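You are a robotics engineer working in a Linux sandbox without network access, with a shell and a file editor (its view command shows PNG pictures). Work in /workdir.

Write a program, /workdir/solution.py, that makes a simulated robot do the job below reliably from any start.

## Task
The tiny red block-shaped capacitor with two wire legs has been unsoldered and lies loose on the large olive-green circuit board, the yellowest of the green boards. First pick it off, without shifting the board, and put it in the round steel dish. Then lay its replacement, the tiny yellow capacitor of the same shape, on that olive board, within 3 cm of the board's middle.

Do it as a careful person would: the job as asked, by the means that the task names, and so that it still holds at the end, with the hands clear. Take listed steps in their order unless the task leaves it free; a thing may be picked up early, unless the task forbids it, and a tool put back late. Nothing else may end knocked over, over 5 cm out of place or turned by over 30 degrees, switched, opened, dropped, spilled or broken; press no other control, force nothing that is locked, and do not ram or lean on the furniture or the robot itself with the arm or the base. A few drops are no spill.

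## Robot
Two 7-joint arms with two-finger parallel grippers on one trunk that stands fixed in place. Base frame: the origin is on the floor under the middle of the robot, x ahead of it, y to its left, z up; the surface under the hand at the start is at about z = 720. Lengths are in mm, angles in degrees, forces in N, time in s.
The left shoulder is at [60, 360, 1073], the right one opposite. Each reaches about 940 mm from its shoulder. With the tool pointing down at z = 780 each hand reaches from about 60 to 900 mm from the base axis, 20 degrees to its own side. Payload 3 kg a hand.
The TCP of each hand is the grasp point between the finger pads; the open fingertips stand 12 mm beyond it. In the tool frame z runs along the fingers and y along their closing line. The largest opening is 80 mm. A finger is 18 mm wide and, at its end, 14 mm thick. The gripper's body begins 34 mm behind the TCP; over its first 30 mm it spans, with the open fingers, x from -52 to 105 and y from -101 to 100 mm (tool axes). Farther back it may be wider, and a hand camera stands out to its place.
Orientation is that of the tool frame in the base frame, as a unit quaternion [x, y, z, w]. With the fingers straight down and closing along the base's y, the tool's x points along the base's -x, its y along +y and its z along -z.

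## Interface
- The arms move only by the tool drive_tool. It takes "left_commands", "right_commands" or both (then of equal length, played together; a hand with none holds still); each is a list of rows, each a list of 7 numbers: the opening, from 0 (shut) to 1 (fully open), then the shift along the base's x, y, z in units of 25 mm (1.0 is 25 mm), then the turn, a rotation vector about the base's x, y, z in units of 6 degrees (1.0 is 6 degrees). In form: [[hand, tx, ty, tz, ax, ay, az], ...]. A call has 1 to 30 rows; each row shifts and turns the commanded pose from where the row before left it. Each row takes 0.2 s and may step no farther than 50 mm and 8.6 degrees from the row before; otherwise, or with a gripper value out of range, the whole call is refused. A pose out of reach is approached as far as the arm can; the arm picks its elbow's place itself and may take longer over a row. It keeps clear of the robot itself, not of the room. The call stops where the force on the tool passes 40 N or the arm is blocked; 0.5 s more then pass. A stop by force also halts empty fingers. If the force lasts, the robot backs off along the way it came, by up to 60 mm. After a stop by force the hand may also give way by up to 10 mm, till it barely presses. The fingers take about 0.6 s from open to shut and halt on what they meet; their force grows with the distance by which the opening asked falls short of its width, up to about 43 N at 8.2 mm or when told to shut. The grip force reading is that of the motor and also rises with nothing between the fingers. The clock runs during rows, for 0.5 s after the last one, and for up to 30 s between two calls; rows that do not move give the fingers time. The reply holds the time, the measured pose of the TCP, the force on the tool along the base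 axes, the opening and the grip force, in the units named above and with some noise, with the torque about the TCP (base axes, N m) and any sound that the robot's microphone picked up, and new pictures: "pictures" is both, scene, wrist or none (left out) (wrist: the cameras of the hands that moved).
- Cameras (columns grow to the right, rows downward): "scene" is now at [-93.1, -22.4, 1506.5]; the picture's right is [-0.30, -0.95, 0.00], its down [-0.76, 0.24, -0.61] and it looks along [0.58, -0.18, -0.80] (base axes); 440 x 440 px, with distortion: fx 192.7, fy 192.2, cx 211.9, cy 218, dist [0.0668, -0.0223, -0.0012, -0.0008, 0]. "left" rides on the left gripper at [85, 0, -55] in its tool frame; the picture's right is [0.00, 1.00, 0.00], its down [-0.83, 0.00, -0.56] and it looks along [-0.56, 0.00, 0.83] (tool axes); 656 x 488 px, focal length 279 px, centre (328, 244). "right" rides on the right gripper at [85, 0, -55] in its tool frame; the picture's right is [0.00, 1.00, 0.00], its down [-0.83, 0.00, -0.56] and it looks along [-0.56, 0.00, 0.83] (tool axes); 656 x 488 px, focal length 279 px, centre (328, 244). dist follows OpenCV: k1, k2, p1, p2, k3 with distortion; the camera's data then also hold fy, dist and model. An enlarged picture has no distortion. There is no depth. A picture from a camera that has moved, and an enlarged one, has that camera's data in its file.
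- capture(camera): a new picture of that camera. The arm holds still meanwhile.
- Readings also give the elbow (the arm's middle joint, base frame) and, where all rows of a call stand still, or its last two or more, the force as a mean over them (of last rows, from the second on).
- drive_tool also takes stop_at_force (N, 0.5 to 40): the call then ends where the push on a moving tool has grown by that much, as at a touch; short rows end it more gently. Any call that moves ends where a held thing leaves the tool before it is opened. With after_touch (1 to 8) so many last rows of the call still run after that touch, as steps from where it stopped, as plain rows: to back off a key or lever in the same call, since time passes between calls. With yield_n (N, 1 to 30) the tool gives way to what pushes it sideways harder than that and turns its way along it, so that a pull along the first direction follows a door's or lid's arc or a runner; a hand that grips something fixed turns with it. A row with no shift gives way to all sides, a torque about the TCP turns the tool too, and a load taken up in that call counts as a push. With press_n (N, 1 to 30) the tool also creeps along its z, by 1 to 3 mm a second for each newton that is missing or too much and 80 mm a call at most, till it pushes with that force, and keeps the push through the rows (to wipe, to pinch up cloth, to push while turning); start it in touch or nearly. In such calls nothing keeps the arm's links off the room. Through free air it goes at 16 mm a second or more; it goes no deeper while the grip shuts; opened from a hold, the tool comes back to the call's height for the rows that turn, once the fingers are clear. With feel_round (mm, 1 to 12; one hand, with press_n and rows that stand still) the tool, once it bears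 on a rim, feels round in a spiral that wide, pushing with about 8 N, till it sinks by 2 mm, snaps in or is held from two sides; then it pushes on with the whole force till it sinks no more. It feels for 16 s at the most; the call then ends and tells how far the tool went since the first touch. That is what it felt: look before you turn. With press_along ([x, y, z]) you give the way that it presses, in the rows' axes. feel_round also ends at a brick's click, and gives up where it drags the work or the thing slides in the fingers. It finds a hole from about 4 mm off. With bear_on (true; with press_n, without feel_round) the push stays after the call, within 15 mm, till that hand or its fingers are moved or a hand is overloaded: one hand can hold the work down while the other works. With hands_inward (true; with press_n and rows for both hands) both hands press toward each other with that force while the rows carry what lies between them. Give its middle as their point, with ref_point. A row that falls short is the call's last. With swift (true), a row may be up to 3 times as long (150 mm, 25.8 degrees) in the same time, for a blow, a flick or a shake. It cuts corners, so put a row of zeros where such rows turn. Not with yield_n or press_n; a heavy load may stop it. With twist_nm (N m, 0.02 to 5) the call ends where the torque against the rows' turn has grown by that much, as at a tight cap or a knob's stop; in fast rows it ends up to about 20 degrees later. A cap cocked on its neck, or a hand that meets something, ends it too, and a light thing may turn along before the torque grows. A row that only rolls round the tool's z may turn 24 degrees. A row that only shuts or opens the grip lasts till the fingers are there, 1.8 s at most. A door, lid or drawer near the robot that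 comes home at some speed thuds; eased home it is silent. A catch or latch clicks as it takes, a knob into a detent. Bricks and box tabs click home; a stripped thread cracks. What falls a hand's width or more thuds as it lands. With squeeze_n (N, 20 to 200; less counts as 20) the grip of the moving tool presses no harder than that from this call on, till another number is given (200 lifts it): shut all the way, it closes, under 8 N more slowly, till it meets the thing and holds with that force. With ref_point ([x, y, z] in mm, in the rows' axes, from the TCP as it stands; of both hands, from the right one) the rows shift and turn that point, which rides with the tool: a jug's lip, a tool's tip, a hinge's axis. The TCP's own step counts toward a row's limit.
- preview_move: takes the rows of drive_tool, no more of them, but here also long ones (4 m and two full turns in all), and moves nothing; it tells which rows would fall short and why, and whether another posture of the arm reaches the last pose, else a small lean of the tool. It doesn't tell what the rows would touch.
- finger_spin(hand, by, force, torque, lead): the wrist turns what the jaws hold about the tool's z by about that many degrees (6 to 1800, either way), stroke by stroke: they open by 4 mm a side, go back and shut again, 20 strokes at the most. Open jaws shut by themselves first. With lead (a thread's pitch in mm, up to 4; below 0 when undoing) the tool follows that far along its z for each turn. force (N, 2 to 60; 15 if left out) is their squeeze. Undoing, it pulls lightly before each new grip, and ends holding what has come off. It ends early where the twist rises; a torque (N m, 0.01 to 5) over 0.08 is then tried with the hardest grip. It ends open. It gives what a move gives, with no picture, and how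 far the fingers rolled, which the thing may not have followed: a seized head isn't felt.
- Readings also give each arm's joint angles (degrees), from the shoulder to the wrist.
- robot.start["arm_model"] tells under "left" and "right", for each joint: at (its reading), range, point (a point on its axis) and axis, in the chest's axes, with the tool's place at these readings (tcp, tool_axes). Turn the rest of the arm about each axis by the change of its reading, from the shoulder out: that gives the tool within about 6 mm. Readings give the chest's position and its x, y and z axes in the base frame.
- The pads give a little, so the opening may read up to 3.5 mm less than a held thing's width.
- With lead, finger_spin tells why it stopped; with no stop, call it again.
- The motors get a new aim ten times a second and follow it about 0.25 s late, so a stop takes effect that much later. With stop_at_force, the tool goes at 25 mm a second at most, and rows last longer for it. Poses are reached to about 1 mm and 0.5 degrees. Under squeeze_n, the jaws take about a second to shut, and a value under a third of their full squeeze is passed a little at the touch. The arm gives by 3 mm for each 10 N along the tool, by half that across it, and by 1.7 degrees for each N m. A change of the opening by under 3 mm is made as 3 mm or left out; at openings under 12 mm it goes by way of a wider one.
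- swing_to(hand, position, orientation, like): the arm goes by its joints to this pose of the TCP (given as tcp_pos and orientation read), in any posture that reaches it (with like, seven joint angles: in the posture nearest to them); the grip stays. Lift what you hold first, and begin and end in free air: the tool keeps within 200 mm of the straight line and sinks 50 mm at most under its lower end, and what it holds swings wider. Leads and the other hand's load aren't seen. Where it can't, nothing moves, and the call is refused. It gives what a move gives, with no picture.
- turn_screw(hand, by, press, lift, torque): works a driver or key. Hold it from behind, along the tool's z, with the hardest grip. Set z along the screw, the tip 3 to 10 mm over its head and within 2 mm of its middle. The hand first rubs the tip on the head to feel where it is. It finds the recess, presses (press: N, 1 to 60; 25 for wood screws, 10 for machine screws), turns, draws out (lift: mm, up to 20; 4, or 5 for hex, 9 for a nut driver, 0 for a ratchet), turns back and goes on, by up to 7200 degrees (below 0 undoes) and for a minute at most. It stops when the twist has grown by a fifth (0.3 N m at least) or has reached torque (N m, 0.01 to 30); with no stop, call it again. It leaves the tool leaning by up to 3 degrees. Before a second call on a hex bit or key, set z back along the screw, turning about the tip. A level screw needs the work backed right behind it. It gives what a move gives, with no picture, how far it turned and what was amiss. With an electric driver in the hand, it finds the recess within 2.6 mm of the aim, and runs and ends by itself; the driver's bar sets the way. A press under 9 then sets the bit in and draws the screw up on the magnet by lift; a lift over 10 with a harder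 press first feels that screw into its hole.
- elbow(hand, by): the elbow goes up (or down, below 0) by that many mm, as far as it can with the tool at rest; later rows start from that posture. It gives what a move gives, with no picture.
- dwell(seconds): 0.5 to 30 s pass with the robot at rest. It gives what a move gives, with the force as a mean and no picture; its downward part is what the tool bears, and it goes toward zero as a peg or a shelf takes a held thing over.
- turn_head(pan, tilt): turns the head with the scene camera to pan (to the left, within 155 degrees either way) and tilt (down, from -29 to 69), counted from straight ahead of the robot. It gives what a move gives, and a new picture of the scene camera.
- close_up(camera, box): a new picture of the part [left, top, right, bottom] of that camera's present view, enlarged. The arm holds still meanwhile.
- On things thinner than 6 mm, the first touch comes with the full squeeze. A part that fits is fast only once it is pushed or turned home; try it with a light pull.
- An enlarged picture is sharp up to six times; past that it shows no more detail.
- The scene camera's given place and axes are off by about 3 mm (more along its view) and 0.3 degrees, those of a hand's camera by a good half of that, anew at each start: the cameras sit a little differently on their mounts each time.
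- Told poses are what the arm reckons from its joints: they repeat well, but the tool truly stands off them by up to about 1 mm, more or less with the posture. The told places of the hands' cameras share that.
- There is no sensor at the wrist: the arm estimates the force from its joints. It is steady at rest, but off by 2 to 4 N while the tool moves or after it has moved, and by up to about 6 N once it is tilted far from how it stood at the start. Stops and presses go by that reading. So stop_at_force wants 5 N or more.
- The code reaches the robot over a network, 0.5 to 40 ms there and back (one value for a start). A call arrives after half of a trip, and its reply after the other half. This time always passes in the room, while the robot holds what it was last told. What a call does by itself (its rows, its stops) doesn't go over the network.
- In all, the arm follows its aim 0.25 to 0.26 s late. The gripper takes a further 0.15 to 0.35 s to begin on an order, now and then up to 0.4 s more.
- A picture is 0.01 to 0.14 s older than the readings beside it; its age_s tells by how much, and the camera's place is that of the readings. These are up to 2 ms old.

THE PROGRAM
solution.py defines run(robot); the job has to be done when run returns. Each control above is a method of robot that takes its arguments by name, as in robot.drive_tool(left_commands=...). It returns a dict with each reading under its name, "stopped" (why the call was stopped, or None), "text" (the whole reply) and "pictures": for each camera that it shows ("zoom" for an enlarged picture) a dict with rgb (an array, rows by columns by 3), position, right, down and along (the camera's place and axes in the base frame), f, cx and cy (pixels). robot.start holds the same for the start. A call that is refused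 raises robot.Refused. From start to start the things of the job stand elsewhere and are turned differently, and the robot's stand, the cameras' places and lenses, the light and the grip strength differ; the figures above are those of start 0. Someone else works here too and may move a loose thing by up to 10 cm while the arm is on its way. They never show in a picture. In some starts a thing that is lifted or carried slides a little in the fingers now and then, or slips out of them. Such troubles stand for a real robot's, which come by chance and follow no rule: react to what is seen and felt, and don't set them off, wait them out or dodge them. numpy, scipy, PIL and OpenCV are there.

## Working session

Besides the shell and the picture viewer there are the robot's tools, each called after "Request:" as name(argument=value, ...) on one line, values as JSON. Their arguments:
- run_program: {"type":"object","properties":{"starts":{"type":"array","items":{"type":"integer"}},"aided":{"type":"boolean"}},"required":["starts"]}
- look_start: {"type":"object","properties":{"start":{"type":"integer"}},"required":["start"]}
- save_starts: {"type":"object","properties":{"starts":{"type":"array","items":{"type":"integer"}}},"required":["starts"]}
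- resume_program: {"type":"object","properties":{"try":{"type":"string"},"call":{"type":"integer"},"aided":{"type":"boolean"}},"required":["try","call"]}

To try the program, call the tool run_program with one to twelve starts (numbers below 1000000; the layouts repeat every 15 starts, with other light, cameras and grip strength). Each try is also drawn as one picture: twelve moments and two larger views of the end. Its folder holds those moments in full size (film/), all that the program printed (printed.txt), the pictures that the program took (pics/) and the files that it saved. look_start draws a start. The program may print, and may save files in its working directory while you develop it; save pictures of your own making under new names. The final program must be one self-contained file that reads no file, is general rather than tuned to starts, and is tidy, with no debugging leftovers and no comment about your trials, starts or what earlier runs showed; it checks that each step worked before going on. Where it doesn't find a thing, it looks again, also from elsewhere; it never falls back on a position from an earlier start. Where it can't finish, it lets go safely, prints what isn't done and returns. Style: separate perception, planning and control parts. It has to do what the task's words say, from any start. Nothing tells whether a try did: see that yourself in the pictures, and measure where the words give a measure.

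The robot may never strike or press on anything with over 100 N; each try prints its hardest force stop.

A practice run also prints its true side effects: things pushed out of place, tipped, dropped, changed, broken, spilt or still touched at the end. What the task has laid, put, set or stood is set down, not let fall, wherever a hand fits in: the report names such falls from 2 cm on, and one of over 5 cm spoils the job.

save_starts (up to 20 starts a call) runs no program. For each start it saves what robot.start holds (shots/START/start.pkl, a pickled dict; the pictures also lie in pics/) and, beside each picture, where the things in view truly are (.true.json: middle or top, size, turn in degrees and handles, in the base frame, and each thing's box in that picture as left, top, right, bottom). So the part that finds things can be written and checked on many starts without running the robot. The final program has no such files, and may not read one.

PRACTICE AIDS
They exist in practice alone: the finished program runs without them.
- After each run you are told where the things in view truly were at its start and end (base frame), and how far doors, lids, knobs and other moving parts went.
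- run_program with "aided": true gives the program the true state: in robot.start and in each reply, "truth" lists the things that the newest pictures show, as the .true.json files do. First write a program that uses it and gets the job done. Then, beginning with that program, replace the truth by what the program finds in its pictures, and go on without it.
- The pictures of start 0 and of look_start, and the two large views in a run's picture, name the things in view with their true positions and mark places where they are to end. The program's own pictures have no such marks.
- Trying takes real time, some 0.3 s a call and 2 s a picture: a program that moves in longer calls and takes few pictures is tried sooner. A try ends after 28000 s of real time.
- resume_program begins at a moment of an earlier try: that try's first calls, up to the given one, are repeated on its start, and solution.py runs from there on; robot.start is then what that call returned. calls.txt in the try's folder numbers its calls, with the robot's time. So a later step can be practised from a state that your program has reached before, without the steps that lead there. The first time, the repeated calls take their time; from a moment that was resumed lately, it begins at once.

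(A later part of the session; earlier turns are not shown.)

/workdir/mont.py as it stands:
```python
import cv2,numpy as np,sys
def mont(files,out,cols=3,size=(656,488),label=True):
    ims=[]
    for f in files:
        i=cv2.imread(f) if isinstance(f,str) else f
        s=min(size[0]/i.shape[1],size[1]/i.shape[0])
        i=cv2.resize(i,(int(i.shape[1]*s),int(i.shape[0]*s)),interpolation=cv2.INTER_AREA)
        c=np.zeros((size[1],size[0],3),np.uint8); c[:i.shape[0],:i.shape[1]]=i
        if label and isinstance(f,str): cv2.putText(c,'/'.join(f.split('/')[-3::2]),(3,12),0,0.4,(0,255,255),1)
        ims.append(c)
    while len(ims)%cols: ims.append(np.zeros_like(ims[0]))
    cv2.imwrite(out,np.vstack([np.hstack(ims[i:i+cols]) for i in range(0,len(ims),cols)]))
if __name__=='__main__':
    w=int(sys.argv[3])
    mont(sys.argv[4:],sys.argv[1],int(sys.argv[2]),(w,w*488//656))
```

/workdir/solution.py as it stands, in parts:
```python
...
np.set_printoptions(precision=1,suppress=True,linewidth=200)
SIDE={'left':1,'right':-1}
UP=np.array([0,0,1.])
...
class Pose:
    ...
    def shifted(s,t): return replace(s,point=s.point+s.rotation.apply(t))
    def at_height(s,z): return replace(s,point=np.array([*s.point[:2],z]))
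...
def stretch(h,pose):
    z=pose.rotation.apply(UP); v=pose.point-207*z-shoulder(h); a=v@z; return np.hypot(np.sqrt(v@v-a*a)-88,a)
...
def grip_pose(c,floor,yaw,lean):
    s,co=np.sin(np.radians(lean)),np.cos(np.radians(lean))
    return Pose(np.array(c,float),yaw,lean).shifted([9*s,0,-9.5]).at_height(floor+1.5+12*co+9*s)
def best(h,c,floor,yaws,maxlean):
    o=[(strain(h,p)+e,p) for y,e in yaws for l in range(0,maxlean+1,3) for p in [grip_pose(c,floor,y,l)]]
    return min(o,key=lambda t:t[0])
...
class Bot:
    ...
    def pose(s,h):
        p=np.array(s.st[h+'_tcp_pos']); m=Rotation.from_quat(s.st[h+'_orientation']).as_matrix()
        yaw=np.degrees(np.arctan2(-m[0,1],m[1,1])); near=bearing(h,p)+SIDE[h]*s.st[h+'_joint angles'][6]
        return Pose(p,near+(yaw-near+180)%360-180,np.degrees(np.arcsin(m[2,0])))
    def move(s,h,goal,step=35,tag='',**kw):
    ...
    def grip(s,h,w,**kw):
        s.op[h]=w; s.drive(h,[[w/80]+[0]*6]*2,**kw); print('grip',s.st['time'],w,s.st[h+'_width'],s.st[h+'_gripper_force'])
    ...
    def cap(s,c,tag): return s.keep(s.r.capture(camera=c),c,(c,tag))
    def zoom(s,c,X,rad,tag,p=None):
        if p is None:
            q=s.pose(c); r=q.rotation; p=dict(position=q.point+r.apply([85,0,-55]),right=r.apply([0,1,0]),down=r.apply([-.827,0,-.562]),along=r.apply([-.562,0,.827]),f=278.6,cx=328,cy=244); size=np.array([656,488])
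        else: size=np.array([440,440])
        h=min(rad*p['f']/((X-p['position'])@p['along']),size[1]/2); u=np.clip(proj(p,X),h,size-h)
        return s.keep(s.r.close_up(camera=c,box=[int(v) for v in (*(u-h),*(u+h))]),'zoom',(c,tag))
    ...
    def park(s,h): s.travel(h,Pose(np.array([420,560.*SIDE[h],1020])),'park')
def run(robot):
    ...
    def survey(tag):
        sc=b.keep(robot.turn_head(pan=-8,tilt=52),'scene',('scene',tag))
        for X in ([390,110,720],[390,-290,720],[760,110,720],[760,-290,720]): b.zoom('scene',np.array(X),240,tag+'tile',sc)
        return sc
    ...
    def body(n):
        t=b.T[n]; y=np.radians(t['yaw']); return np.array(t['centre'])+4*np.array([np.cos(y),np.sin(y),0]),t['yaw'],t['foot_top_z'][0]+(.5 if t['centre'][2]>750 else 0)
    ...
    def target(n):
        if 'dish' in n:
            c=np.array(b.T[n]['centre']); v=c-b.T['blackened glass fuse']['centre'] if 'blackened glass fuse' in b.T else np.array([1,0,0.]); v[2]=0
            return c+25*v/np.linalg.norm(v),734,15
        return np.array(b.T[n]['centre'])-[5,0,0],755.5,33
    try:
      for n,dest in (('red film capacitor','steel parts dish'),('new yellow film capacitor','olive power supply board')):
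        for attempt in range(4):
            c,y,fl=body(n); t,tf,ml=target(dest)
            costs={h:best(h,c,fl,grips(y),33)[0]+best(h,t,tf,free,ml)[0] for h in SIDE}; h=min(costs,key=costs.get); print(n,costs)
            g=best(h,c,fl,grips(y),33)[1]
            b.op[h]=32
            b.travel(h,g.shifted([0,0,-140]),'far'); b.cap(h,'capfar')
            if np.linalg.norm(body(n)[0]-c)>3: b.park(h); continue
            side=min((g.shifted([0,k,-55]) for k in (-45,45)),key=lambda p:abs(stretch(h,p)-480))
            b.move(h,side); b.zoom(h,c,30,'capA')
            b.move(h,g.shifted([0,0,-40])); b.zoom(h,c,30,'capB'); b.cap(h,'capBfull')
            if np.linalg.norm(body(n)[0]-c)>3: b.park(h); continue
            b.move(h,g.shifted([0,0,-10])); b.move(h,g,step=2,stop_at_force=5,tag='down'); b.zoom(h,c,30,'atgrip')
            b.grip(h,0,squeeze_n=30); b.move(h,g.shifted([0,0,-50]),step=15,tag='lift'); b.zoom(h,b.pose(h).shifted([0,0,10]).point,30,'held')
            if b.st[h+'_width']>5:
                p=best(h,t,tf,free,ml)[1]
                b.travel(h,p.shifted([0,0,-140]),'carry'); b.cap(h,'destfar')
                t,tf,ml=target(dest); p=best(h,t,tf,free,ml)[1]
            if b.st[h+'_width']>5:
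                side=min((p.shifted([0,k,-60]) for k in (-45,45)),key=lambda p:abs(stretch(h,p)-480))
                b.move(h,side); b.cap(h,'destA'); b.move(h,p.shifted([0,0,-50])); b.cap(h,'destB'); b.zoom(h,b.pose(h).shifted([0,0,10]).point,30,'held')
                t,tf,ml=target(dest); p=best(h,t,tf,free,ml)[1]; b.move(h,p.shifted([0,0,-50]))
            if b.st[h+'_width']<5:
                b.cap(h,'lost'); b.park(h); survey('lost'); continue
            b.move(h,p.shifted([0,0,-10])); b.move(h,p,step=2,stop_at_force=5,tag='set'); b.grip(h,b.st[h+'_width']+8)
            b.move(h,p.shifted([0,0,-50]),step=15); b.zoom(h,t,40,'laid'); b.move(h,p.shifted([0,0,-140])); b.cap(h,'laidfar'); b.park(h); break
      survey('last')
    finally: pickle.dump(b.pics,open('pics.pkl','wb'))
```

```bash
cd /workdir; python3 - <<'E'
s=open('solution.py').read()
s=s.replace("SIDE={'left':1","LOG=open('log.txt','w'); say=print\ndef print(*a): say(*a,file=LOG,flush=True)\nSIDE={'left':1",1)
i=s.index("            b.grip(h,0,squeeze_n=30)"); j=s.index("      survey('last')")
s=s[:i]+'''            def low(p): return p.at_height(grip_pose(p.point,770,p.yaw,p.lean).point[2])
            b.grip(h,0,squeeze_n=30); b.move(h,low(g),step=15,tag='lift'); b.zoom(h,b.pose(h).shifted([0,0,10]).point,30,'held')
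            if b.st[h+'_width']>5:
                p=best(h,t,tf+2,free,ml)[1]
                b.move(h,low(p),tag='carry'); b.cap(h,'destlow')
                if np.linalg.norm(target(dest)[0]-t)>10: say('dest moved',b.st['time'])
                t,tf,ml=target(dest); p=best(h,t,tf+2,free,ml)[1]
            if b.st[h+'_width']>5:
                b.move(h,low(p)); b.zoom(h,b.pose(h).shifted([0,0,10]).point,30,'held')
            if b.st[h+'_width']<5:
                b.cap(h,'lost'); say('lost',n,b.st['time'],b.pose(h).point); b.op[h]=80; b.move(h,b.pose(h).shifted([0,0,-110])); b.cap(h,'lostfar'); b.park(h); survey('lost'); say(b.T[n])
                if 'dish' in dest and np.linalg.norm(np.subtract(b.T[n]['centre'],b.T[dest]['centre']))<65: break
                continue
            b.move(h,p.shifted([0,0,-6])); b.move(h,p,step=2,stop_at_force=6,tag='set'); b.grip(h,b.st[h+'_width']+8)
            b.move(h,p.shifted([0,0,-50]),step=15); b.zoom(h,t,40,'laid'); b.op[h]=80; b.move(h,p.shifted([0,0,-140])); b.cap(h,'laidfar'); b.move(h,min((p.shifted([0,k,-140]) for k in (-60,60)),key=lambda p:abs(stretch(h,p)-480))); b.cap(h,'laidfar2'); b.park(h); break
'''+s[j:]
s=s.replace(">3: b.park(h); continue",">3: say('moved',n,b.st['time'],c,body(n)); b.park(h); continue")
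s=s.replace("c+25*v","c+18*v").replace("b.move(h,g,step=2,stop_at_force=5","b.move(h,g,step=2,stop_at_force=6")
open('solution.py','w').write(s)
E
cp solution.py aided.py
```

```text
(no output)
```

Request:
run_program(starts=[6,3,4,5,8,9,10,11,12,13,14,15], aided=true)

```text
start 6: the program ran to its end; ended at 72 s after 68 calls; force stops 0; side effects: none; picture: runs/006_start6/film.png
truly, at the start (base frame, mm): red film capacitor middle [813.0, -5.0, 759.0], turned -90.0 degrees; steel parts dish middle [425.0, -387.0, 741.0], turned 43.0 degrees; olive power supply board middle [853.0, -9.0, 738.0], turned -101.0 degrees; red handle housing middle [618.0, -3.0, 730.0], turned -89.0 degrees; cream wire offcut middle [658.0, -15.0, 733.0]; long screwdriver middle [901.0, 75.0, 730.0], turned -35.0 degrees; small grey capacitor middle [825.0, 35.0, 759.0], turned -121.0 degrees; tiny blue sensor board middle [685.0, -26.0, 724.0], turned -40.0 degrees; blackened glass fuse middle [426.0, -373.0, 737.0], turned 73.0 degrees; black remote control middle [628.0, -375.0, 729.0], turned -8.0 degrees; slate capacitor middle [754.0, -97.0, 744.0], turned 132.0 degrees; cut-off white plug middle [656.0, -255.0, 727.0], turned -118.0 degrees; black iron plug middle [734.0, -385.0, 743.0], turned -90.0 degrees; red strip switch middle [727.0, -427.0, 751.0], turned to -12.0 degrees (shut -12.0, open 12.0); small black capacitor middle [860.0, -69.0, 759.0], turned 134.0 degrees; blue disc capacitor middle [915.0, 19.0, 758.0], turned 74.0 degrees
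truly, at the end (base frame, mm): red film capacitor middle [428.0, -409.0, 738.0], turned 90.0 degrees; steel parts dish middle [425.0, -387.0, 741.0], turned 43.0 degrees; new yellow film capacitor middle [845.0, -10.0, 759.0], turned 16.0 degrees; olive power supply board middle [853.0, -9.0, 738.0], turned -101.0 degrees; blackened glass fuse middle [426.0, -373.0, 737.0], turned 73.0 degrees; small flux brush middle [606.0, -730.0, 724.0], turned -88.0 degrees; black remote control middle [628.0, -375.0, 729.0], turned -8.0 degrees; flux tin lid middle [660.0, -730.0, 739.0], turned -90.0 degrees; tin of flux paste middle [660.0, -730.0, 730.0], turned -90.0 degrees; red strip switch middle [727.0, -427.0, 751.0], turned to -12.0 degrees (shut -12.0, open 12.0); black iron plug middle [734.0, -385.0, 743.0], turned -90.0 degrees
truly, parts that move: red strip switch turns from -12 (shut) to 12 (open) degrees: -12 at the start, -12 to -12 on the way, -12 at the end

start 3: the program ran to its end; ended at 94 s after 94 calls; force stops 0; side effects: none; picture: runs/006_start3/film.png
truly, at the start (base frame, mm): red film capacitor middle [763.0, -5.0, 759.0], turned -90.0 degrees; steel parts dish middle [421.0, -152.0, 741.0], turned -103.0 degrees; new yellow film capacitor middle [306.0, 184.0, 724.0], turned 76.0 degrees; olive power supply board middle [803.0, -9.0, 738.0], turned -101.0 degrees; cut-off white plug middle [606.0, -255.0, 727.0], turned -118.0 degrees; black iron plug middle [684.0, -386.0, 743.0], turned -90.0 degrees; small clear cup middle [738.0, -257.0, 730.0], turned -48.0 degrees; slate capacitor middle [704.0, -97.0, 744.0], turned 132.0 degrees; black remote control middle [578.0, -375.0, 729.0], turned -8.0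 degrees; red strip switch middle [677.0, -428.0, 751.0], turned to -12.0 degrees (shut -12.0, open 12.0); fat black capacitor middle [773.0, -123.0, 747.0], turned 87.0 degrees; red speaker wire middle [774.0, -303.0, 723.0]; long brown button board middle [774.0, -311.0, 726.0], turned -87.0 degrees; black cable offcut middle [799.0, -265.0, 728.0]; amplifier board middle [811.0, -374.0, 767.0], turned -99.0 degrees; bent shield plate middle [809.0, -281.0, 731.0], turned -90.0 degrees
truly, at the end (base frame, mm): red film capacitor middle [419.0, -135.0, 738.0], turned -150.0 degrees; steel parts dish middle [421.0, -152.0, 741.0], turned -103.0 degrees; new yellow film capacitor middle [801.0, -8.0, 759.0], turned -166.0 degrees; olive power supply board middle [803.0, -8.0, 738.0], turned -101.0 degrees; small flux brush middle [556.0, -731.0, 724.0], turned -88.0 degrees; flux tin lid middle [610.0, -730.0, 739.0], turned -90.0 degrees; black remote control middle [578.0, -375.0, 729.0], turned -8.0 degrees; tin of flux paste middle [610.0, -730.0, 730.0], turned -90.0 degrees; red strip switch middle [677.0, -428.0, 751.0], turned to -12.0 degrees (shut -12.0, open 12.0); black iron plug middle [684.0, -386.0, 743.0], turned -90.0 degrees
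truly, parts that move: red strip switch turns from -12 (shut) to 12 (open) degrees: -12 at the start, -12 to -12 on the way, -12 at the end
dest moved 22.4
lost new yellow film capacitor 53.9 [797.9  -8.5 785.2]
{'name': 'new yellow film capacitor', 'centre': [806.0, -8.0, 759.0], 'size': [22.0, 20.0, 8.0], 'yaw': -168.0, 'tilt': 0, 'foot_top_z': [755.0, 763.0]}

start 4: the program ran to its end; ended at 67 s after 68 calls; force stops 0; side effects: none; picture: runs/006_start4/film.png
truly, at the start (base frame, mm): red film capacitor middle [713.0, 45.0, 759.0], turned -90.0 degrees; steel parts dish middle [349.0, -349.0, 741.0], turned 118.0 degrees; new yellow film capacitor middle [549.0, 221.0, 724.0], turned 94.0 degrees; olive power supply board middle [753.0, 41.0, 738.0], turned -101.0 degrees; red handle housing middle [518.0, 47.0, 730.0], turned -89.0 degrees; cream wire offcut middle [558.0, 35.0, 733.0]; cut jack lead middle [587.0, 48.0, 722.0], turned -90.0 degrees; cut-off white plug middle [556.0, -205.0, 727.0], turned -118.0 degrees; black remote control middle [528.0, -325.0, 729.0], turned -8.0 degrees; long screwdriver middle [801.0, 124.0, 730.0], turned -35.0 degrees; tiny blue sensor board middle [585.0, 24.0, 724.0], turned -40.0 degrees; black iron plug middle [634.0, -336.0, 743.0], turned -90.0 degrees; small grey capacitor middle [725.0, 85.0, 759.0], turned -121.0 degrees; red strip switch middle [627.0, -378.0, 751.0], turned to -12.0 degrees (shut -12.0, open 12.0); small clear cup middle [688.0, -207.0, 730.0], turned -48.0 degrees; slate capacitor middle [654.0, -47.0, 744.0], turned 132.0 degrees
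truly, at the end (base frame, mm): red film capacitor middle [363.0, -349.0, 738.0], turned -60.0 degrees; steel parts dish middle [349.0, -349.0, 741.0], turned 118.0 degrees; new yellow film capacitor middle [751.0, 40.0, 759.0], turned 150.0 degrees; olive power supply board middle [753.0, 41.0, 738.0], turned -101.0 degrees; small flux brush middle [506.0, -681.0, 724.0], turned -88.0 degrees; flux tin lid middle [560.0, -680.0, 739.0], turned -90.0 degrees; tin of flux paste middle [560.0, -680.0, 730.0], turned -90.0 degrees; blackened glass fuse middle [338.0, -340.0, 737.0], turned 149.0 degrees; red strip switch middle [627.0, -378.0, 751.0], turned to -12.0 degrees (shut -12.0, open 12.0); black remote control middle [528.0, -325.0, 729.0], turned -8.0 degrees; block battery middle [600.0, -790.0, 744.0], turned -80.0 degrees; black iron plug middle [634.0, -336.0, 743.0], turned -90.0 degrees; blue solder sucker middle [525.0, -834.0, 730.0], turned -90.0 degrees; soldering iron rest middle [730.0, -600.0, 753.0], turned -90.0 degrees; reel of solder wire middle [686.0, -738.0, 737.0], turned -90.0 degrees; solder sucker release button middle [525.0, -892.0, 743.0], slid to -0.0 (shut 0.0, open 3.0)
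truly, parts that move: red strip switch turns from -12 (shut) to 12 (open) degrees: -12 at the start, -12 to -12 on the way, -12 at the end; solder sucker release button slides from 0 (shut) to 3 (open) mm: -0 at the start, -0 to -0 on the way, -0 at the end

start 5: the program ran to its end; ended at 69 s after 68 calls; force stops 0; side effects: none; picture: runs/006_start5/film.png
truly, at the start (base frame, mm): red film capacitor middle [763.0, -5.0, 759.0], turned -90.0 degrees; steel parts dish middle [386.0, -320.0, 741.0], turned -174.0 degrees; new yellow film capacitor middle [582.0, 104.0, 724.0], turned 68.0 degrees; olive power supply board middle [803.0, -9.0, 738.0], turned -101.0 degrees; black remote control middle [578.0, -375.0, 729.0], turned -8.0 degrees; long screwdriver middle [851.0, 74.0, 730.0], turned -35.0 degrees; blackened glass fuse middle [377.0, -331.0, 737.0], turned -144.0 degrees; black iron plug middle [684.0, -386.0, 743.0], turned -90.0 degrees; cut-off white plug middle [606.0, -255.0, 727.0], turned -118.0 degrees; red strip switch middle [677.0, -428.0, 751.0], turned to -12.0 degrees (shut -12.0, open 12.0); small grey capacitor middle [775.0, 35.0, 759.0], turned -121.0 degrees; red handle housing middle [568.0, -3.0, 730.0], turned -89.0 degrees; cream wire offcut middle [608.0, -15.0, 733.0]; cut jack lead middle [637.0, -2.0, 722.0], turned -90.0 degrees; tiny blue sensor board middle [635.0, -26.0, 724.0], turned -40.0 degrees; small clear cup middle [738.0, -257.0, 730.0], turned -48.0 degrees
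truly, at the end (base frame, mm): red film capacitor middle [402.0, -305.0, 738.0], turned -165.0 degrees; steel parts dish middle [386.0, -320.0, 741.0], turned -174.0 degrees; new yellow film capacitor middle [805.0, -7.0, 759.0], turned -165.0 degrees; olive power supply board middle [803.0, -9.0, 738.0], turned -101.0 degrees; blackened glass fuse middle [377.0, -331.0, 737.0], turned -144.0 degrees; small flux brush middle [556.0, -731.0, 724.0], turned -88.0 degrees; flux tin lid middle [610.0, -730.0, 739.0], turned -90.0 degrees; black remote control middle [578.0, -375.0, 729.0], turned -8.0 degrees; tin of flux paste middle [610.0, -730.0, 730.0], turned -90.0 degrees; red strip switch middle [677.0, -428.0, 751.0], turned to -12.0 degrees (shut -12.0, open 12.0); black iron plug middle [684.0, -386.0, 743.0], turned -90.0 degrees
truly, parts that move: red strip switch turns from -12 (shut) to 12 (open) degrees: -12 at the start, -12 to -12 on the way, -12 at the end

start 8: the program ran to its end; ended at 68 s after 68 calls; force stops 0; side effects: none; picture: runs/006_start8/film.png
truly, at the start (base frame, mm): red film capacitor middle [713.0, -5.0, 759.0], turned -90.0 degrees; steel parts dish middle [370.0, -108.0, 741.0], turned -12.0 degrees; new yellow film capacitor middle [372.0, 188.0, 724.0], turned -105.0 degrees; olive power supply board middle [753.0, -9.0, 738.0], turned -101.0 degrees; cut-off white plug middle [556.0, -255.0, 727.0], turned -118.0 degrees; small clear cup middle [688.0, -257.0, 730.0], turned -48.0 degrees; black iron plug middle [634.0, -385.0, 743.0], turned -90.0 degrees; slate capacitor middle [654.0, -97.0, 744.0], turned 132.0 degrees; black remote control middle [528.0, -375.0, 729.0], turned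 -8.0 degrees; red speaker wire middle [724.0, -303.0, 723.0]; red strip switch middle [627.0, -427.0, 751.0], turned to -12.0 degrees (shut -12.0, open 12.0); fat black capacitor middle [723.0, -123.0, 747.0], turned 87.0 degrees; long brown button board middle [724.0, -311.0, 726.0], turned -87.0 degrees; black cable offcut middle [749.0, -265.0, 728.0]; amplifier board middle [761.0, -374.0, 767.0], turned -99.0 degrees; bent shield plate middle [759.0, -281.0, 731.0], turned -90.0 degrees
truly, at the end (base frame, mm): red film capacitor middle [353.0, -115.0, 738.0], turned -60.0 degrees; steel parts dish middle [370.0, -108.0, 741.0], turned -12.0 degrees; new yellow film capacitor middle [752.0, -7.0, 759.0], turned -149.0 degrees; olive power supply board middle [753.0, -9.0, 738.0], turned -101.0 degrees; small flux brush middle [506.0, -730.0, 724.0], turned -88.0 degrees; flux tin lid middle [560.0, -730.0, 739.0], turned -90.0 degrees; black remote control middle [528.0, -375.0, 729.0], turned -8.0 degrees; red strip switch middle [627.0, -427.0, 751.0], turned to -12.0 degrees (shut -12.0, open 12.0); tin of flux paste middle [560.0, -730.0, 730.0], turned -90.0 degrees; black iron plug middle [634.0, -385.0, 743.0], turned -90.0 degrees; block battery middle [600.0, -840.0, 744.0], turned -80.0 degrees; soldering iron rest middle [730.0, -650.0, 753.0], turned -90.0 degrees; cut-off white plug middle [556.0, -255.0, 727.0], turned -118.0 degrees
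truly, parts that move: red strip switch turns from -12 (shut) to 12 (open) degrees: -12 at the start, -12 to -12 on the way, -12 at the end
dest moved 22.4

start 9: the program ran to its end; ended at 72 s after 68 calls; force stops 0; side effects: none; picture: runs/006_start9/film.png
truly, at the start (base frame, mm): red film capacitor middle [813.0, -5.0, 759.0], turned -90.0 degrees; steel parts dish middle [409.0, -305.0, 741.0], turned -103.0 degrees; new yellow film capacitor middle [466.0, 10.0, 724.0], turned -174.0 degrees; olive power supply board middle [853.0, -9.0, 738.0], turned -101.0 degrees; cut-off white plug middle [656.0, -255.0, 727.0], turned -118.0 degrees; black remote control middle [628.0, -375.0, 729.0], turned -8.0 degrees; red handle housing middle [618.0, -3.0, 730.0], turned -89.0 degrees; black iron plug middle [734.0, -386.0, 743.0], turned -90.0 degrees; cream wire offcut middle [658.0, -15.0, 733.0]; red strip switch middle [727.0, -428.0, 751.0], turned to -12.0 degrees (shut -12.0, open 12.0); cut jack lead middle [687.0, -2.0, 722.0], turned -90.0 degrees; tiny blue sensor board middle [685.0, -26.0, 724.0], turned -40.0 degrees; small clear cup middle [788.0, -257.0, 730.0], turned -48.0 degrees; long screwdriver middle [901.0, 74.0, 730.0], turned -35.0 degrees; slate capacitor middle [754.0, -97.0, 744.0], turned 132.0 degrees; amplifier board middle [861.0, -374.0, 767.0], turned -99.0 degrees
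truly, at the end (base frame, mm): red film capacitor middle [405.0, -293.0, 738.0], turned 105.0 degrees; steel parts dish middle [409.0, -305.0, 741.0], turned -103.0 degrees; new yellow film capacitor middle [844.0, -9.0, 759.0], turned 16.0 degrees; olive power supply board middle [853.0, -9.0, 738.0], turned -101.0 degrees; blackened glass fuse middle [416.0, -317.0, 737.0], turned -72.0 degrees; small flux brush middle [606.0, -731.0, 724.0], turned -88.0 degrees; black remote control middle [628.0, -375.0, 729.0], turned -8.0 degrees; flux tin lid middle [660.0, -730.0, 739.0], turned -90.0 degrees; tin of flux paste middle [660.0, -730.0, 730.0], turned -90.0 degrees; red strip switch middle [727.0, -428.0, 751.0], turned to -12.0 degrees (shut -12.0, open 12.0); black iron plug middle [734.0, -386.0, 743.0], turned -90.0 degrees
truly, parts that move: red strip switch turns from -12 (shut) to 12 (open) degrees: -12 at the start, -12 to -12 on the way, -12 at the end

start 10: the program ran to its end; ended at 68 s after 68 calls; force stops 0; side effects: none; picture: runs/006_start10/film.png
truly, at the start (base frame, mm): red film capacitor middle [713.0, -5.0, 759.0], turned -90.0 degrees; steel parts dish middle [380.0, -224.0, 741.0], turned -103.0 degrees; olive power supply board middle [753.0, -9.0, 738.0], turned -101.0 degrees; cut-off white plug middle [556.0, -255.0, 727.0], turned -118.0 degrees; black remote control middle [528.0, -375.0, 729.0], turned -8.0 degrees; black iron plug middle [634.0, -386.0, 743.0], turned -90.0 degrees; blackened glass fuse middle [388.0, -236.0, 737.0], turned -73.0 degrees; red strip switch middle [627.0, -428.0, 751.0], turned to -12.0 degrees (shut -12.0, open 12.0); long screwdriver middle [801.0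, 74.0, 730.0], turned -35.0 degrees; small grey capacitor middle [725.0, 35.0, 759.0], turned -121.0 degrees; small clear cup middle [688.0, -257.0, 730.0], turned -48.0 degrees; amplifier board middle [761.0, -374.0, 767.0], turned -99.0 degrees; red speaker wire middle [724.0, -303.0, 723.0]; long brown button board middle [724.0, -311.0, 726.0], turned -87.0 degrees; slate capacitor middle [654.0, -97.0, 744.0], turned 132.0 degrees; jack lead's cut tail middle [575.0, 18.0, 721.0]
truly, at the end (base frame, mm): red film capacitor middle [367.0, -205.0, 738.0], turned -60.0 degrees; steel parts dish middle [380.0, -224.0, 741.0], turned -103.0 degrees; new yellow film capacitor middle [751.0, -11.0, 759.0], turned 149.0 degrees; olive power supply board middle [753.0, -9.0, 738.0], turned -101.0 degrees; small flux brush middle [506.0, -731.0, 724.0], turned -88.0 degrees; flux tin lid middle [560.0, -730.0, 739.0], turned -90.0 degrees; black remote control middle [528.0, -375.0, 729.0], turned -8.0 degrees; red strip switch middle [627.0, -428.0, 751.0], turned to -12.0 degrees (shut -12.0, open 12.0); tin of flux paste middle [560.0, -730.0, 730.0], turned -90.0 degrees; black iron plug middle [634.0, -386.0, 743.0], turned -90.0 degrees; blackened glass fuse middle [388.0, -236.0, 737.0], turned -73.0 degrees; block battery middle [600.0, -840.0, 744.0], turned -80.0 degrees; soldering iron rest middle [730.0, -650.0, 753.0], turned -90.0 degrees; cut-off white plug middle [556.0, -255.0, 727.0], turned -118.0 degrees
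truly, parts that move: red strip switch turns from -12 (shut) to 12 (open) degrees: -12 at the start, -12 to -12 on the way, -12 at the end

start 11: the program ran to its end; ended at 89 s after 92 calls; force stops 0; side effects: none; picture: runs/006_start11/film.png
truly, at the start (base frame, mm): red film capacitor middle [713.0, -5.0, 759.0], turned -90.0 degrees; steel parts dish middle [303.0, -205.0, 741.0], turned -39.0 degrees; new yellow film capacitor middle [232.0, -5.0, 724.0], turned -32.0 degrees; olive power supply board middle [753.0, -9.0, 738.0], turned -101.0 degrees; cut-off white plug middle [556.0, -255.0, 727.0], turned -118.0 degrees; long screwdriver middle [801.0, 75.0, 730.0], turned -35.0 degrees; black remote control middle [528.0, -375.0, 729.0], turned -8.0 degrees; small grey capacitor middle [725.0, 35.0, 759.0], turned -121.0 degrees; black iron plug middle [634.0, -385.0, 743.0], turned -90.0 degrees; red strip switch middle [627.0, -427.0, 751.0], turned to -12.0 degrees (shut -12.0, open 12.0); small clear cup middle [688.0, -257.0, 730.0], turned -48.0 degrees; slate capacitor middle [654.0, -97.0, 744.0], turned 132.0 degrees; blue disc capacitor middle [815.0, 19.0, 758.0], turned 74.0 degrees; round mini speaker middle [839.0, 79.0, 740.0], turned -90.0 degrees; jack lead's cut tail middle [575.0, 19.0, 721.0]; cream wire offcut middle [558.0, -15.0, 733.0]
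truly, at the end (base frame, mm): steel parts dish middle [303.0, -205.0, 741.0], turned -39.0 degrees; new yellow film capacitor middle [745.0, -7.0, 759.0], turned -30.0 degrees; olive power supply board middle [753.0, -9.0, 738.0], turned -101.0 degrees; small flux brush middle [506.0, -730.0, 724.0], turned -88.0 degrees; flux tin lid middle [560.0, -730.0, 739.0], turned -90.0 degrees; black remote control middle [528.0, -375.0, 729.0], turned -8.0 degrees; red strip switch middle [627.0, -427.0, 751.0], turned to -12.0 degrees (shut -12.0, open 12.0); tin of flux paste middle [560.0, -730.0, 730.0], turned -90.0 degrees; black iron plug middle [634.0, -385.0, 743.0], turned -90.0 degrees; block battery middle [600.0, -840.0, 744.0], turned -80.0 degrees; soldering iron rest middle [730.0, -650.0, 753.0], turned -90.0 degrees; cut-off white plug middle [556.0, -255.0, 727.0], turned -118.0 degrees
truly, parts that move: red strip switch turns from -12 (shut) to 12 (open) degrees: -12 at the start, -12 to -12 on the way, -12 at the end
dest moved 23.3
lost new yellow film capacitor 52.5 [499.9  -8.5 783.4]
{'name': 'new yellow film capacitor', 'centre': [450.0, -4.0, 724.0], 'size': [22.0, 20.0, 8.0], 'yaw': -29.0, 'tilt': 0, 'foot_top_z': [720.0, 728.0]}

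start 12: the program ran to its end; ended at 74 s after 68 calls; force stops 0; side effects: none; picture: runs/006_start12/film.png
truly, at the start (base frame, mm): red film capacitor middle [813.0, 95.0, 759.0], turned -90.0 degrees; steel parts dish middle [432.0, -197.0, 741.0], turned -76.0 degrees; new yellow film capacitor middle [623.0, 246.0, 724.0], turned -148.0 degrees; olive power supply board middle [853.0, 91.0, 738.0], turned -101.0 degrees; black remote control middle [628.0, -275.0, 729.0], turned -8.0 degrees; black iron plug middle [734.0, -286.0, 743.0], turned -90.0 degrees; red strip switch middle [727.0, -328.0, 751.0], turned to -12.0 degrees (shut -12.0, open 12.0); cut-off white plug middle [656.0, -155.0, 727.0], turned -118.0 degrees; amplifier board middle [861.0, -274.0, 767.0], turned -99.0 degrees; small clear cup middle [788.0, -157.0, 730.0], turned -48.0 degrees; red handle housing middle [618.0, 97.0, 730.0], turned -89.0 degrees; long brown button board middle [824.0, -211.0, 726.0], turned -87.0 degrees; red speaker wire middle [824.0, -203.0, 723.0]; cream wire offcut middle [658.0, 85.0, 733.0]; jack lead's cut tail middle [675.0, 118.0, 721.0]; cut jack lead middle [687.0, 98.0, 722.0], turned -90.0 degrees
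truly, at the end (base frame, mm): red film capacitor middle [413.0, -190.0, 738.0], turned 30.0 degrees; steel parts dish middle [432.0, -197.0, 741.0], turned -76.0 degrees; new yellow film capacitor middle [846.0, 93.0, 759.0], turned 5.0 degrees; olive power supply board middle [853.0, 91.0, 738.0], turned -101.0 degrees; small flux brush middle [606.0, -631.0, 724.0], turned -88.0 degrees; flux tin lid middle [660.0, -630.0, 739.0], turned -90.0 degrees; tin of flux paste middle [660.0, -630.0, 730.0], turned -90.0 degrees; blue solder sucker middle [625.0, -784.0, 730.0], turned -90.0 degrees; block battery middle [700.0, -740.0, 744.0], turned -80.0 degrees
truly, parts that move: red strip switch turns from -12 (shut) to 12 (open) degrees: -12 at the start, -12 to -12 on the way, -12 at the end
dest moved 24.5

start 13: the program ran to its end; ended at 71 s after 68 calls; force stops 0; side effects: none; picture: runs/006_start13/film.png
truly, at the start (base frame, mm): red film capacitor middle [763.0, 45.0, 759.0], turned -90.0 degrees; steel parts dish middle [358.0, -65.0, 741.0], turned 122.0 degrees; olive power supply board middle [803.0, 41.0, 738.0], turned -101.0 degrees; cut-off white plug middle [606.0, -205.0, 727.0], turned -118.0 degrees; black remote control middle [578.0, -325.0, 729.0], turned -8.0 degrees; black iron plug middle [684.0, -336.0, 743.0], turned -90.0 degrees; slate capacitor middle [704.0, -47.0, 744.0], turned 132.0 degrees; small clear cup middle [738.0, -207.0, 730.0], turned -48.0 degrees; red strip switch middle [677.0, -378.0, 751.0], turned to -12.0 degrees (shut -12.0, open 12.0); cream wire offcut middle [608.0, 35.0, 733.0]; red handle housing middle [568.0, 47.0, 730.0], turned -89.0 degrees; tiny blue sensor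 board middle [635.0, 24.0, 724.0], turned -40.0 degrees; fat black capacitor middle [773.0, -73.0, 747.0], turned 87.0 degrees; red speaker wire middle [774.0, -253.0, 723.0]; long brown button board middle [774.0, -261.0, 726.0], turned -87.0 degrees; black cable offcut middle [799.0, -215.0, 728.0]
truly, at the end (base frame, mm): red film capacitor middle [373.0, -67.0, 738.0], turned -60.0 degrees; steel parts dish middle [358.0, -65.0, 741.0], turned 122.0 degrees; new yellow film capacitor middle [797.0, 41.0, 759.0], turned 26.0 degrees; olive power supply board middle [803.0, 41.0, 738.0], turned -101.0 degrees; small flux brush middle [556.0, -681.0, 724.0], turned -88.0 degrees; flux tin lid middle [610.0, -680.0, 739.0], turned -90.0 degrees; tin of flux paste middle [610.0, -680.0, 730.0], turned -90.0 degrees; black remote control middle [578.0, -325.0, 729.0], turned -8.0 degrees; red strip switch middle [677.0, -378.0, 751.0], turned to -12.0 degrees (shut -12.0, open 12.0); block battery middle [650.0, -790.0, 744.0], turned -80.0 degrees; blue solder sucker middle [575.0, -834.0, 730.0], turned -90.0 degrees; black iron plug middle [684.0, -336.0, 743.0], turned -90.0 degrees
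truly, parts that move: red strip switch turns from -12 (shut) to 12 (open) degrees: -12 at the start, -12 to -12 on the way, -12 at the end

start 14: the program ran to its end; ended at 67 s after 68 calls; force stops 0; side effects: none; picture: runs/006_start14/film.png
truly, at the start (base frame, mm): red film capacitor middle [713.0, 45.0, 759.0], turned -90.0 degrees; steel parts dish middle [302.0, -37.0, 741.0], turned -17.0 degrees; olive power supply board middle [753.0, 41.0, 738.0], turned -101.0 degrees; cut-off white plug middle [556.0, -205.0, 727.0], turned -118.0 degrees; small clear cup middle [688.0, -207.0, 730.0], turned -48.0 degrees; black iron plug middle [634.0, -335.0, 743.0], turned -90.0 degrees; black remote control middle [528.0, -325.0, 729.0], turned -8.0 degrees; slate capacitor middle [654.0, -47.0, 744.0], turned 132.0 degrees; red strip switch middle [627.0, -377.0, 751.0], turned to -12.0 degrees (shut -12.0, open 12.0); red speaker wire middle [724.0, -253.0, 723.0]; long brown button board middle [724.0, -261.0, 726.0], turned -87.0 degrees; fat black capacitor middle [723.0, -73.0, 747.0], turned 87.0 degrees; black cable offcut middle [749.0, -215.0, 728.0]; amplifier board middle [761.0, -324.0, 767.0], turned -99.0 degrees; bent shield plate middle [759.0, -231.0, 731.0], turned -90.0 degrees; teal disc capacitor middle [754.0, -81.0, 743.0], turned -53.0 degrees
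truly, at the end (base frame, mm): steel parts dish middle [302.0, -37.0, 741.0], turned -17.0 degrees; new yellow film capacitor middle [750.0, 40.0, 759.0], turned 150.0 degrees; olive power supply board middle [753.0, 41.0, 738.0], turned -101.0 degrees; small flux brush middle [506.0, -680.0, 724.0], turned -88.0 degrees; flux tin lid middle [560.0, -680.0, 739.0], turned -90.0 degrees; tin of flux paste middle [560.0, -680.0, 730.0], turned -90.0 degrees; red strip switch middle [627.0, -377.0, 751.0], turned to -12.0 degrees (shut -12.0, open 12.0); black remote control middle [528.0, -325.0, 729.0], turned -8.0 degrees; block battery middle [600.0, -790.0, 744.0], turned -80.0 degrees; black iron plug middle [634.0, -335.0, 743.0], turned -90.0 degrees; blue solder sucker middle [525.0, -833.0, 730.0], turned -90.0 degrees; soldering iron rest middle [730.0, -600.0, 753.0], turned -90.0 degrees; reel of solder wire middle [686.0, -738.0, 737.0], turned -90.0 degrees; solder sucker release button middle [525.0, -892.0, 743.0], slid to -0.0 (shut 0.0, open 3.0)
truly, parts that move: red strip switch turns from -12 (shut) to 12 (open) degrees: -12 at the start, -12 to -12 on the way, -12 at the end; solder sucker release button slides from 0 (shut) to 3 (open) mm: -0 at the start, -0 to -0 on the way, -0 at the end
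dest moved 23.4

start 15: the program ran to its end; ended at 76 s after 68 calls; force stops 0; side effects: none; picture: runs/006_start15/film.png
truly, at the start (base frame, mm): red film capacitor middle [763.0, 45.0, 759.0], turned -90.0 degrees; steel parts dish middle [336.0, -308.0, 741.0], turned -85.0 degrees; new yellow film capacitor middle [286.0, 79.0, 724.0], turned -165.0 degrees; olive power supply board middle [803.0, 41.0, 738.0], turned -101.0 degrees; black remote control middle [578.0, -325.0, 729.0], turned -8.0 degrees; blackened glass fuse middle [347.0, -317.0, 737.0], turned -55.0 degrees; cut-off white plug middle [606.0, -205.0, 727.0], turned -118.0 degrees; black iron plug middle [684.0, -336.0, 743.0], turned -90.0 degrees; red strip switch middle [677.0, -378.0, 751.0], turned to -12.0 degrees (shut -12.0, open 12.0); red handle housing middle [568.0, 47.0, 730.0], turned -89.0 degrees; cream wire offcut middle [608.0, 35.0, 733.0]; long screwdriver middle [851.0, 124.0, 730.0], turned -35.0 degrees; small clear cup middle [738.0, -207.0, 730.0], turned -48.0 degrees; tiny blue sensor board middle [635.0, 24.0, 724.0], turned -40.0 degrees; slate capacitor middle [704.0, -47.0, 744.0], turned 132.0 degrees; amplifier board middle [811.0, -324.0, 767.0], turned -99.0 degrees
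truly, at the end (base frame, mm): red film capacitor middle [321.0, -292.0, 738.0], turned -75.0 degrees; steel parts dish middle [336.0, -308.0, 741.0], turned -85.0 degrees; new yellow film capacitor middle [796.0, 42.0, 759.0], turned -15.0 degrees; olive power supply board middle [803.0, 41.0, 738.0], turned -101.0 degrees; small flux brush middle [556.0, -681.0, 724.0], turned -88.0 degrees; flux tin lid middle [610.0, -680.0, 739.0], turned -90.0 degrees; tin of flux paste middle [610.0, -680.0, 730.0], turned -90.0 degrees; blackened glass fuse middle [347.0, -317.0, 737.0], turned -55.0 degrees; black remote control middle [578.0, -325.0, 729.0], turned -8.0 degrees; red strip switch middle [677.0, -378.0, 751.0], turned to -12.0 degrees (shut -12.0, open 12.0); block battery middle [650.0, -790.0, 744.0], turned -80.0 degrees; blue solder sucker middle [575.0, -834.0, 730.0], turned -90.0 degrees; black iron plug middle [684.0, -336.0, 743.0], turned -90.0 degrees
truly, parts that move: red strip switch turns from -12 (shut) to 12 (open) degrees: -12 at the start, -12 to -12 on the way, -12 at the end
```

```bash
cd /workdir; grep -A1 '!!' runs/006_*/log.txt | sed -e 's/ j \[[^]]*\]//' -e 's/runs.006_//' | cut -c1-135; for s in 3 11; do grep MOVED runs/006_start$s/log.txt | grep yellow | cut -c1-120; done; python3 - <<'E'
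import pickle,glob,numpy as np,cv2
from mont import mont
ims=[]
for s in (3,7,9,14):
    P=pickle.load(open(glob.glob(f'runs/00[56]_start{s}/pics.pkl')[-1],'rb'))
    ims+=[p['rgb'][...,::-1] for p in P if p['tag'][1] in('first','firsttile')]
mont(ims,'my/a.png',5,(380,380))
E
```

```text
start11/log.txt:  !! True ["stopped in row 4 (left hand): the force on the tool changed by as much as was asked; the commanded pose now
start11/log.txt-set 26.9 left [ 285.2 -207.5  749.5] -75 0 err [ 1.1 -1.1  3.5] -0.0 0.1 w 19.3 F [-1.5, 1.5, 1.8] d 535
--
start11/log.txt:  !! True ['stopped in row 8 (left hand): the held thing left the tool; the commanded pose is now the measured one']
start11/log.txt-carry 52.5 left [748.   -9.  783.5] -30 0 err [-248.1    0.5   -0.1] -1.0 0.3 w 0.0 F [-1.4, 1.1, -0.1] d 698
--
start3/log.txt:  !! True ["stopped in row 5 (right hand): the force on the tool changed by as much as was asked; the commanded pose now
start3/log.txt-set 25.8 right [ 411.9 -136.5  749.5] 30 0 err [ 1.5 -0.   3.7] 0.0 0.0 w 19.6 F [0.6, -0.3, 0.6] d 349
--
start3/log.txt:  !! True ['stopped in row 17 (right hand): the held thing left the tool; the commanded pose is now the measured one']
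start3/log.txt-carry 52.9 right [797.9  -9.  785.1] 195 12 err [ 0.3 -0.1  0.4] 0.2 -0.3 w 12.4 F [0.9, -0.8, -1.7] d 696
--
start5/log.txt:  !! True ["stopped in row 4 (right hand): the force on the tool changed by as much as was asked; the commanded pose now
start5/log.txt-set 27.1 right [ 397.4 -306.1  749.5] 15 0 err [0.2 0.5 2.9] -0.1 0.1 w 19.2 F [-0.7, 0.5, -0.2] d 279
--
start6/log.txt:  !! True ["stopped in row 4 (right hand): the force on the tool changed by as much as was asked; the commanded pose now
start6/log.txt-set 29.4 right [ 423.7 -405.   749.5] 0 0 err [ 0.3 -0.   3.9] -0.1 -0.1 w 13.3 F [0.1, -0.7, -0.3] d 302
--
start8/log.txt:  !! True ["stopped in row 5 (left hand): the force on the tool changed by as much as was asked; the commanded pose now 
start8/log.txt-set 26.0 left [ 355.  -118.   749.5] -60 0 err [ 1.  -0.5  3. ] -0.0 0.1 w 19.2 F [0.4, 0.0, 1.9] d 488
--
start9/log.txt:  !! True ["stopped in row 4 (right hand): the force on the tool changed by as much as was asked; the commanded pose now
start9/log.txt-set 29.2 right [ 399.  -290.   749.5] 15 0 err [0.7 0.2 4.7] 0.2 -0.2 w 13.3 F [0.0, 0.2, 0.9] d 283
     MOVED 49.0 new yellow film capacitor [306.0, 184.0, 724.0] [307.0, 183.0, 775.0] 76.0 0
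     MOVED 52.9 new yellow film capacitor [307.0, 183.0, 775.0] [806.0, -8.0, 759.0] -168.0 0
     MOVED 76.6 new yellow film capacitor [806.0, -8.0, 759.0] [805.0, -9.0, 774.0] -168.0 0
     MOVED 77.6 new yellow film capacitor [805.0, -9.0, 774.0] [801.0, -8.0, 775.0] -165.0 1
     MOVED 84.1 new yellow film capacitor [801.0, -8.0, 775.0] [801.0, -8.0, 759.0] -166.0 0
     MOVED 50.3 new yellow film capacitor [232.0, -5.0, 724.0] [231.0, -4.0, 773.0] -32.0 1
     MOVED 52.5 new yellow film capacitor [231.0, -4.0, 773.0] [450.0, -4.0, 724.0] -29.0 0
     MOVED 72.1 new yellow film capacitor [450.0, -4.0, 724.0] [450.0, -4.0, 774.0] -29.0 0
     MOVED 74.7 new yellow film capacitor [450.0, -4.0, 774.0] [745.0, -6.0, 771.0] -30.0 0
     MOVED 75.8 new yellow film capacitor [745.0, -6.0, 771.0] [745.0, -8.0, 772.0] -30.0 0
     MOVED 80.9 new yellow film capacitor [745.0, -8.0, 772.0] [745.0, -7.0, 759.0] -30.0 0
```

View /workdir/my/a.png

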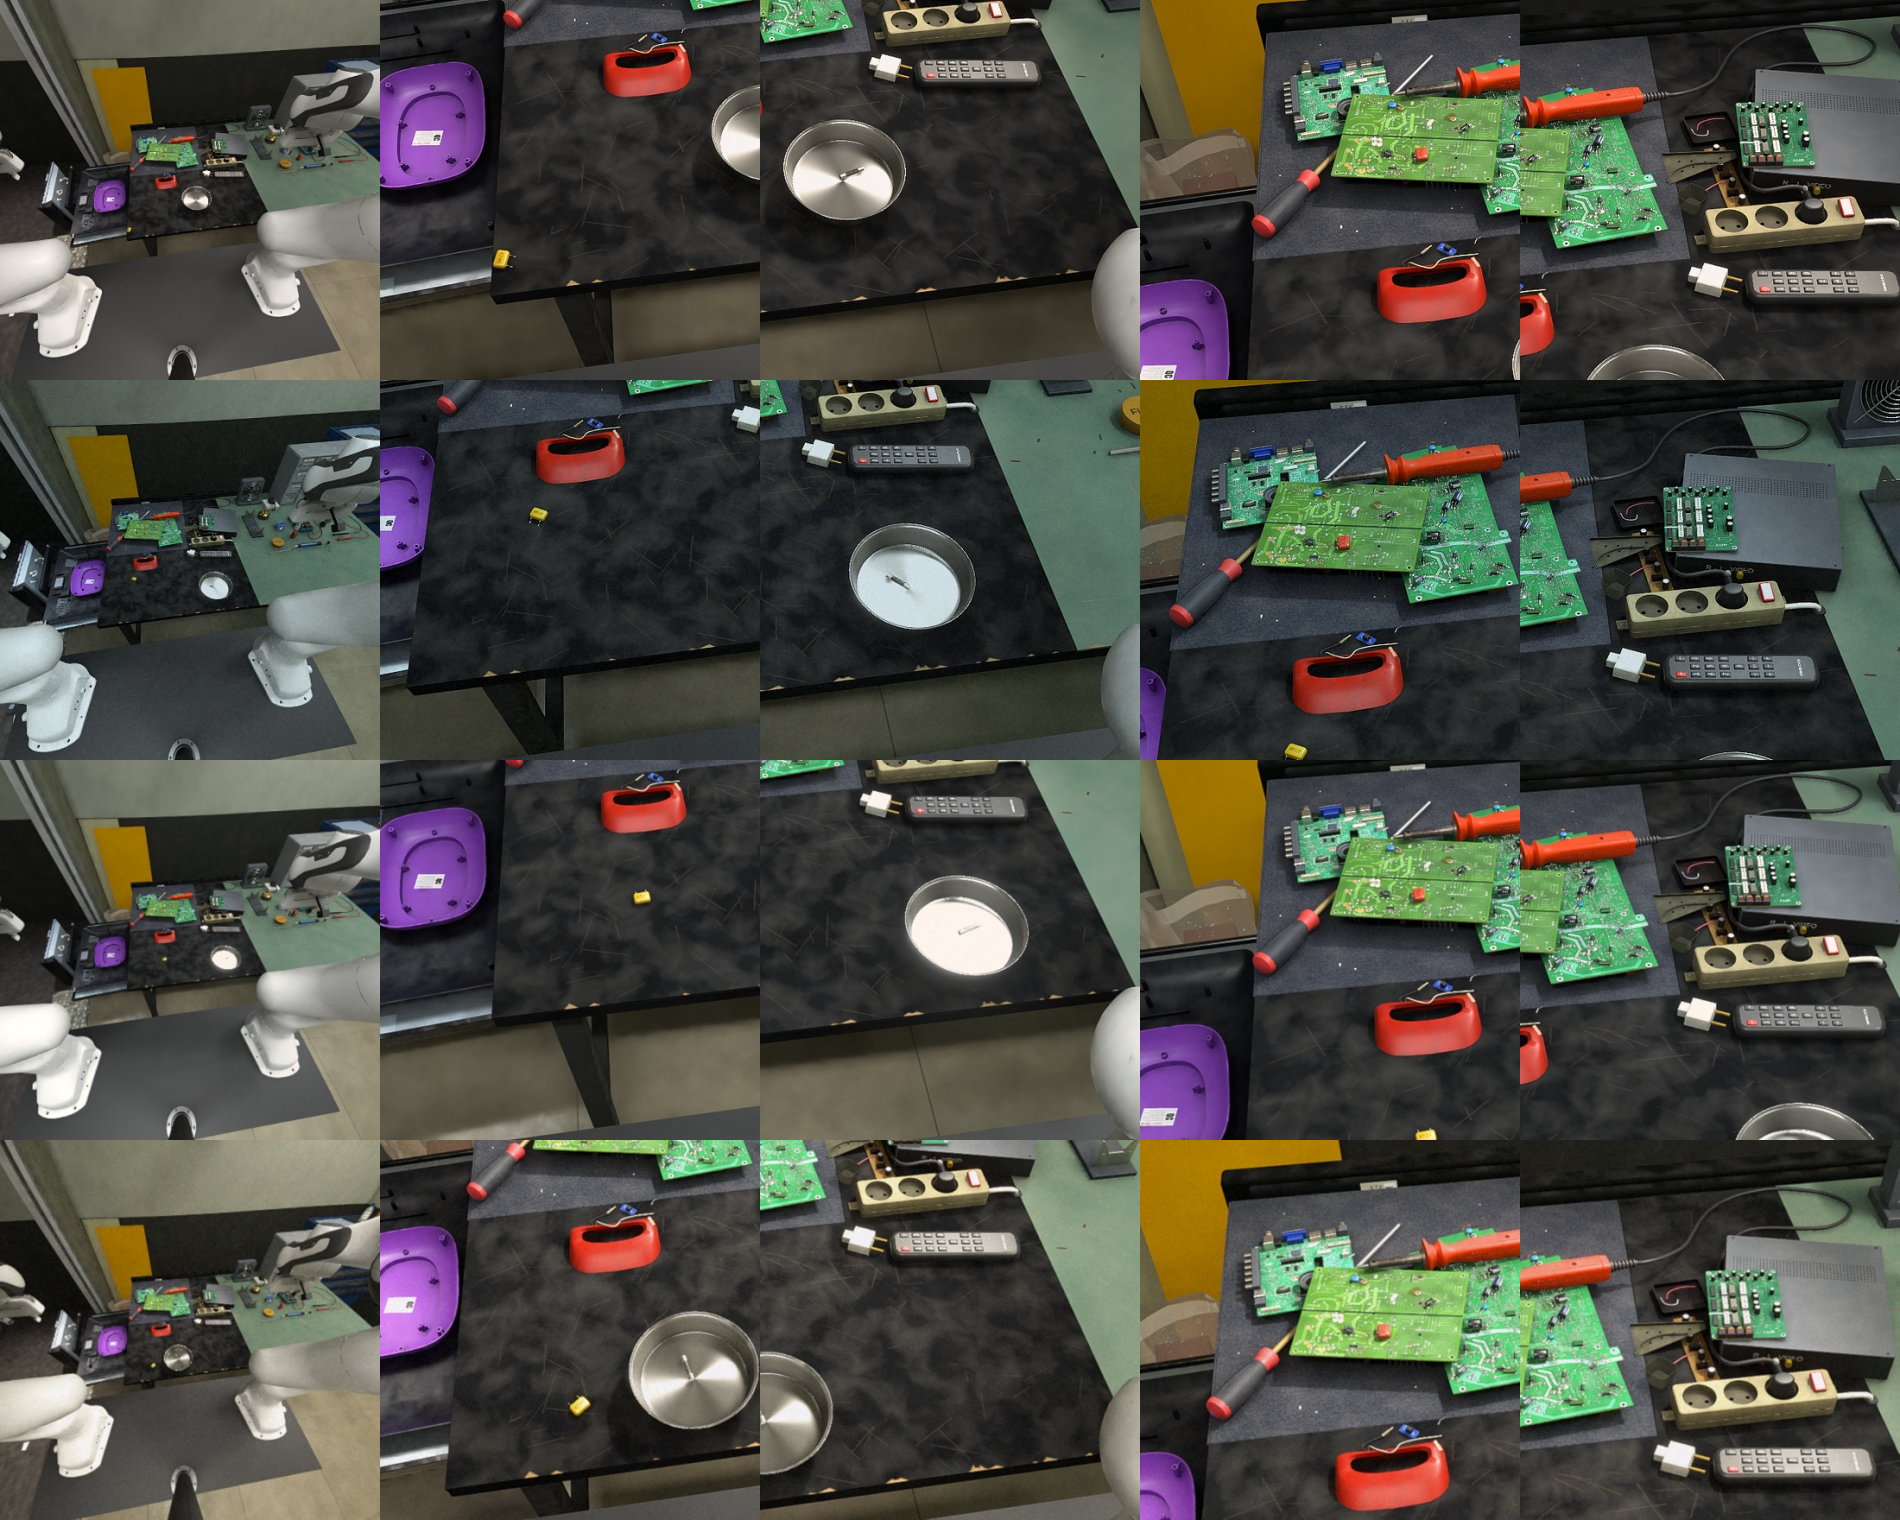

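```bash
cd /workdir; python3 - <<'E'
import pickle,glob,numpy as np,cv2
from mont import mont
ims=[]
for s in (3,9):
    P=pickle.load(open(glob.glob(f'runs/006_start{s}/pics.pkl')[-1],'rb'))
    seen={}
    for p in P:
        t=p['tag'][1]; seen[t]=seen.get(t,0)+1
        if seen[t]<={'fingers':1,'capfar':1,'capB':2,'held':2,'destlow':2,'laid':2,'laidfar':2}.get(t,0): ims.append(p['rgb'][...,::-1])
mont(ims,'my/a.png',4,(480,357))
E
```

```text
(no output)
```

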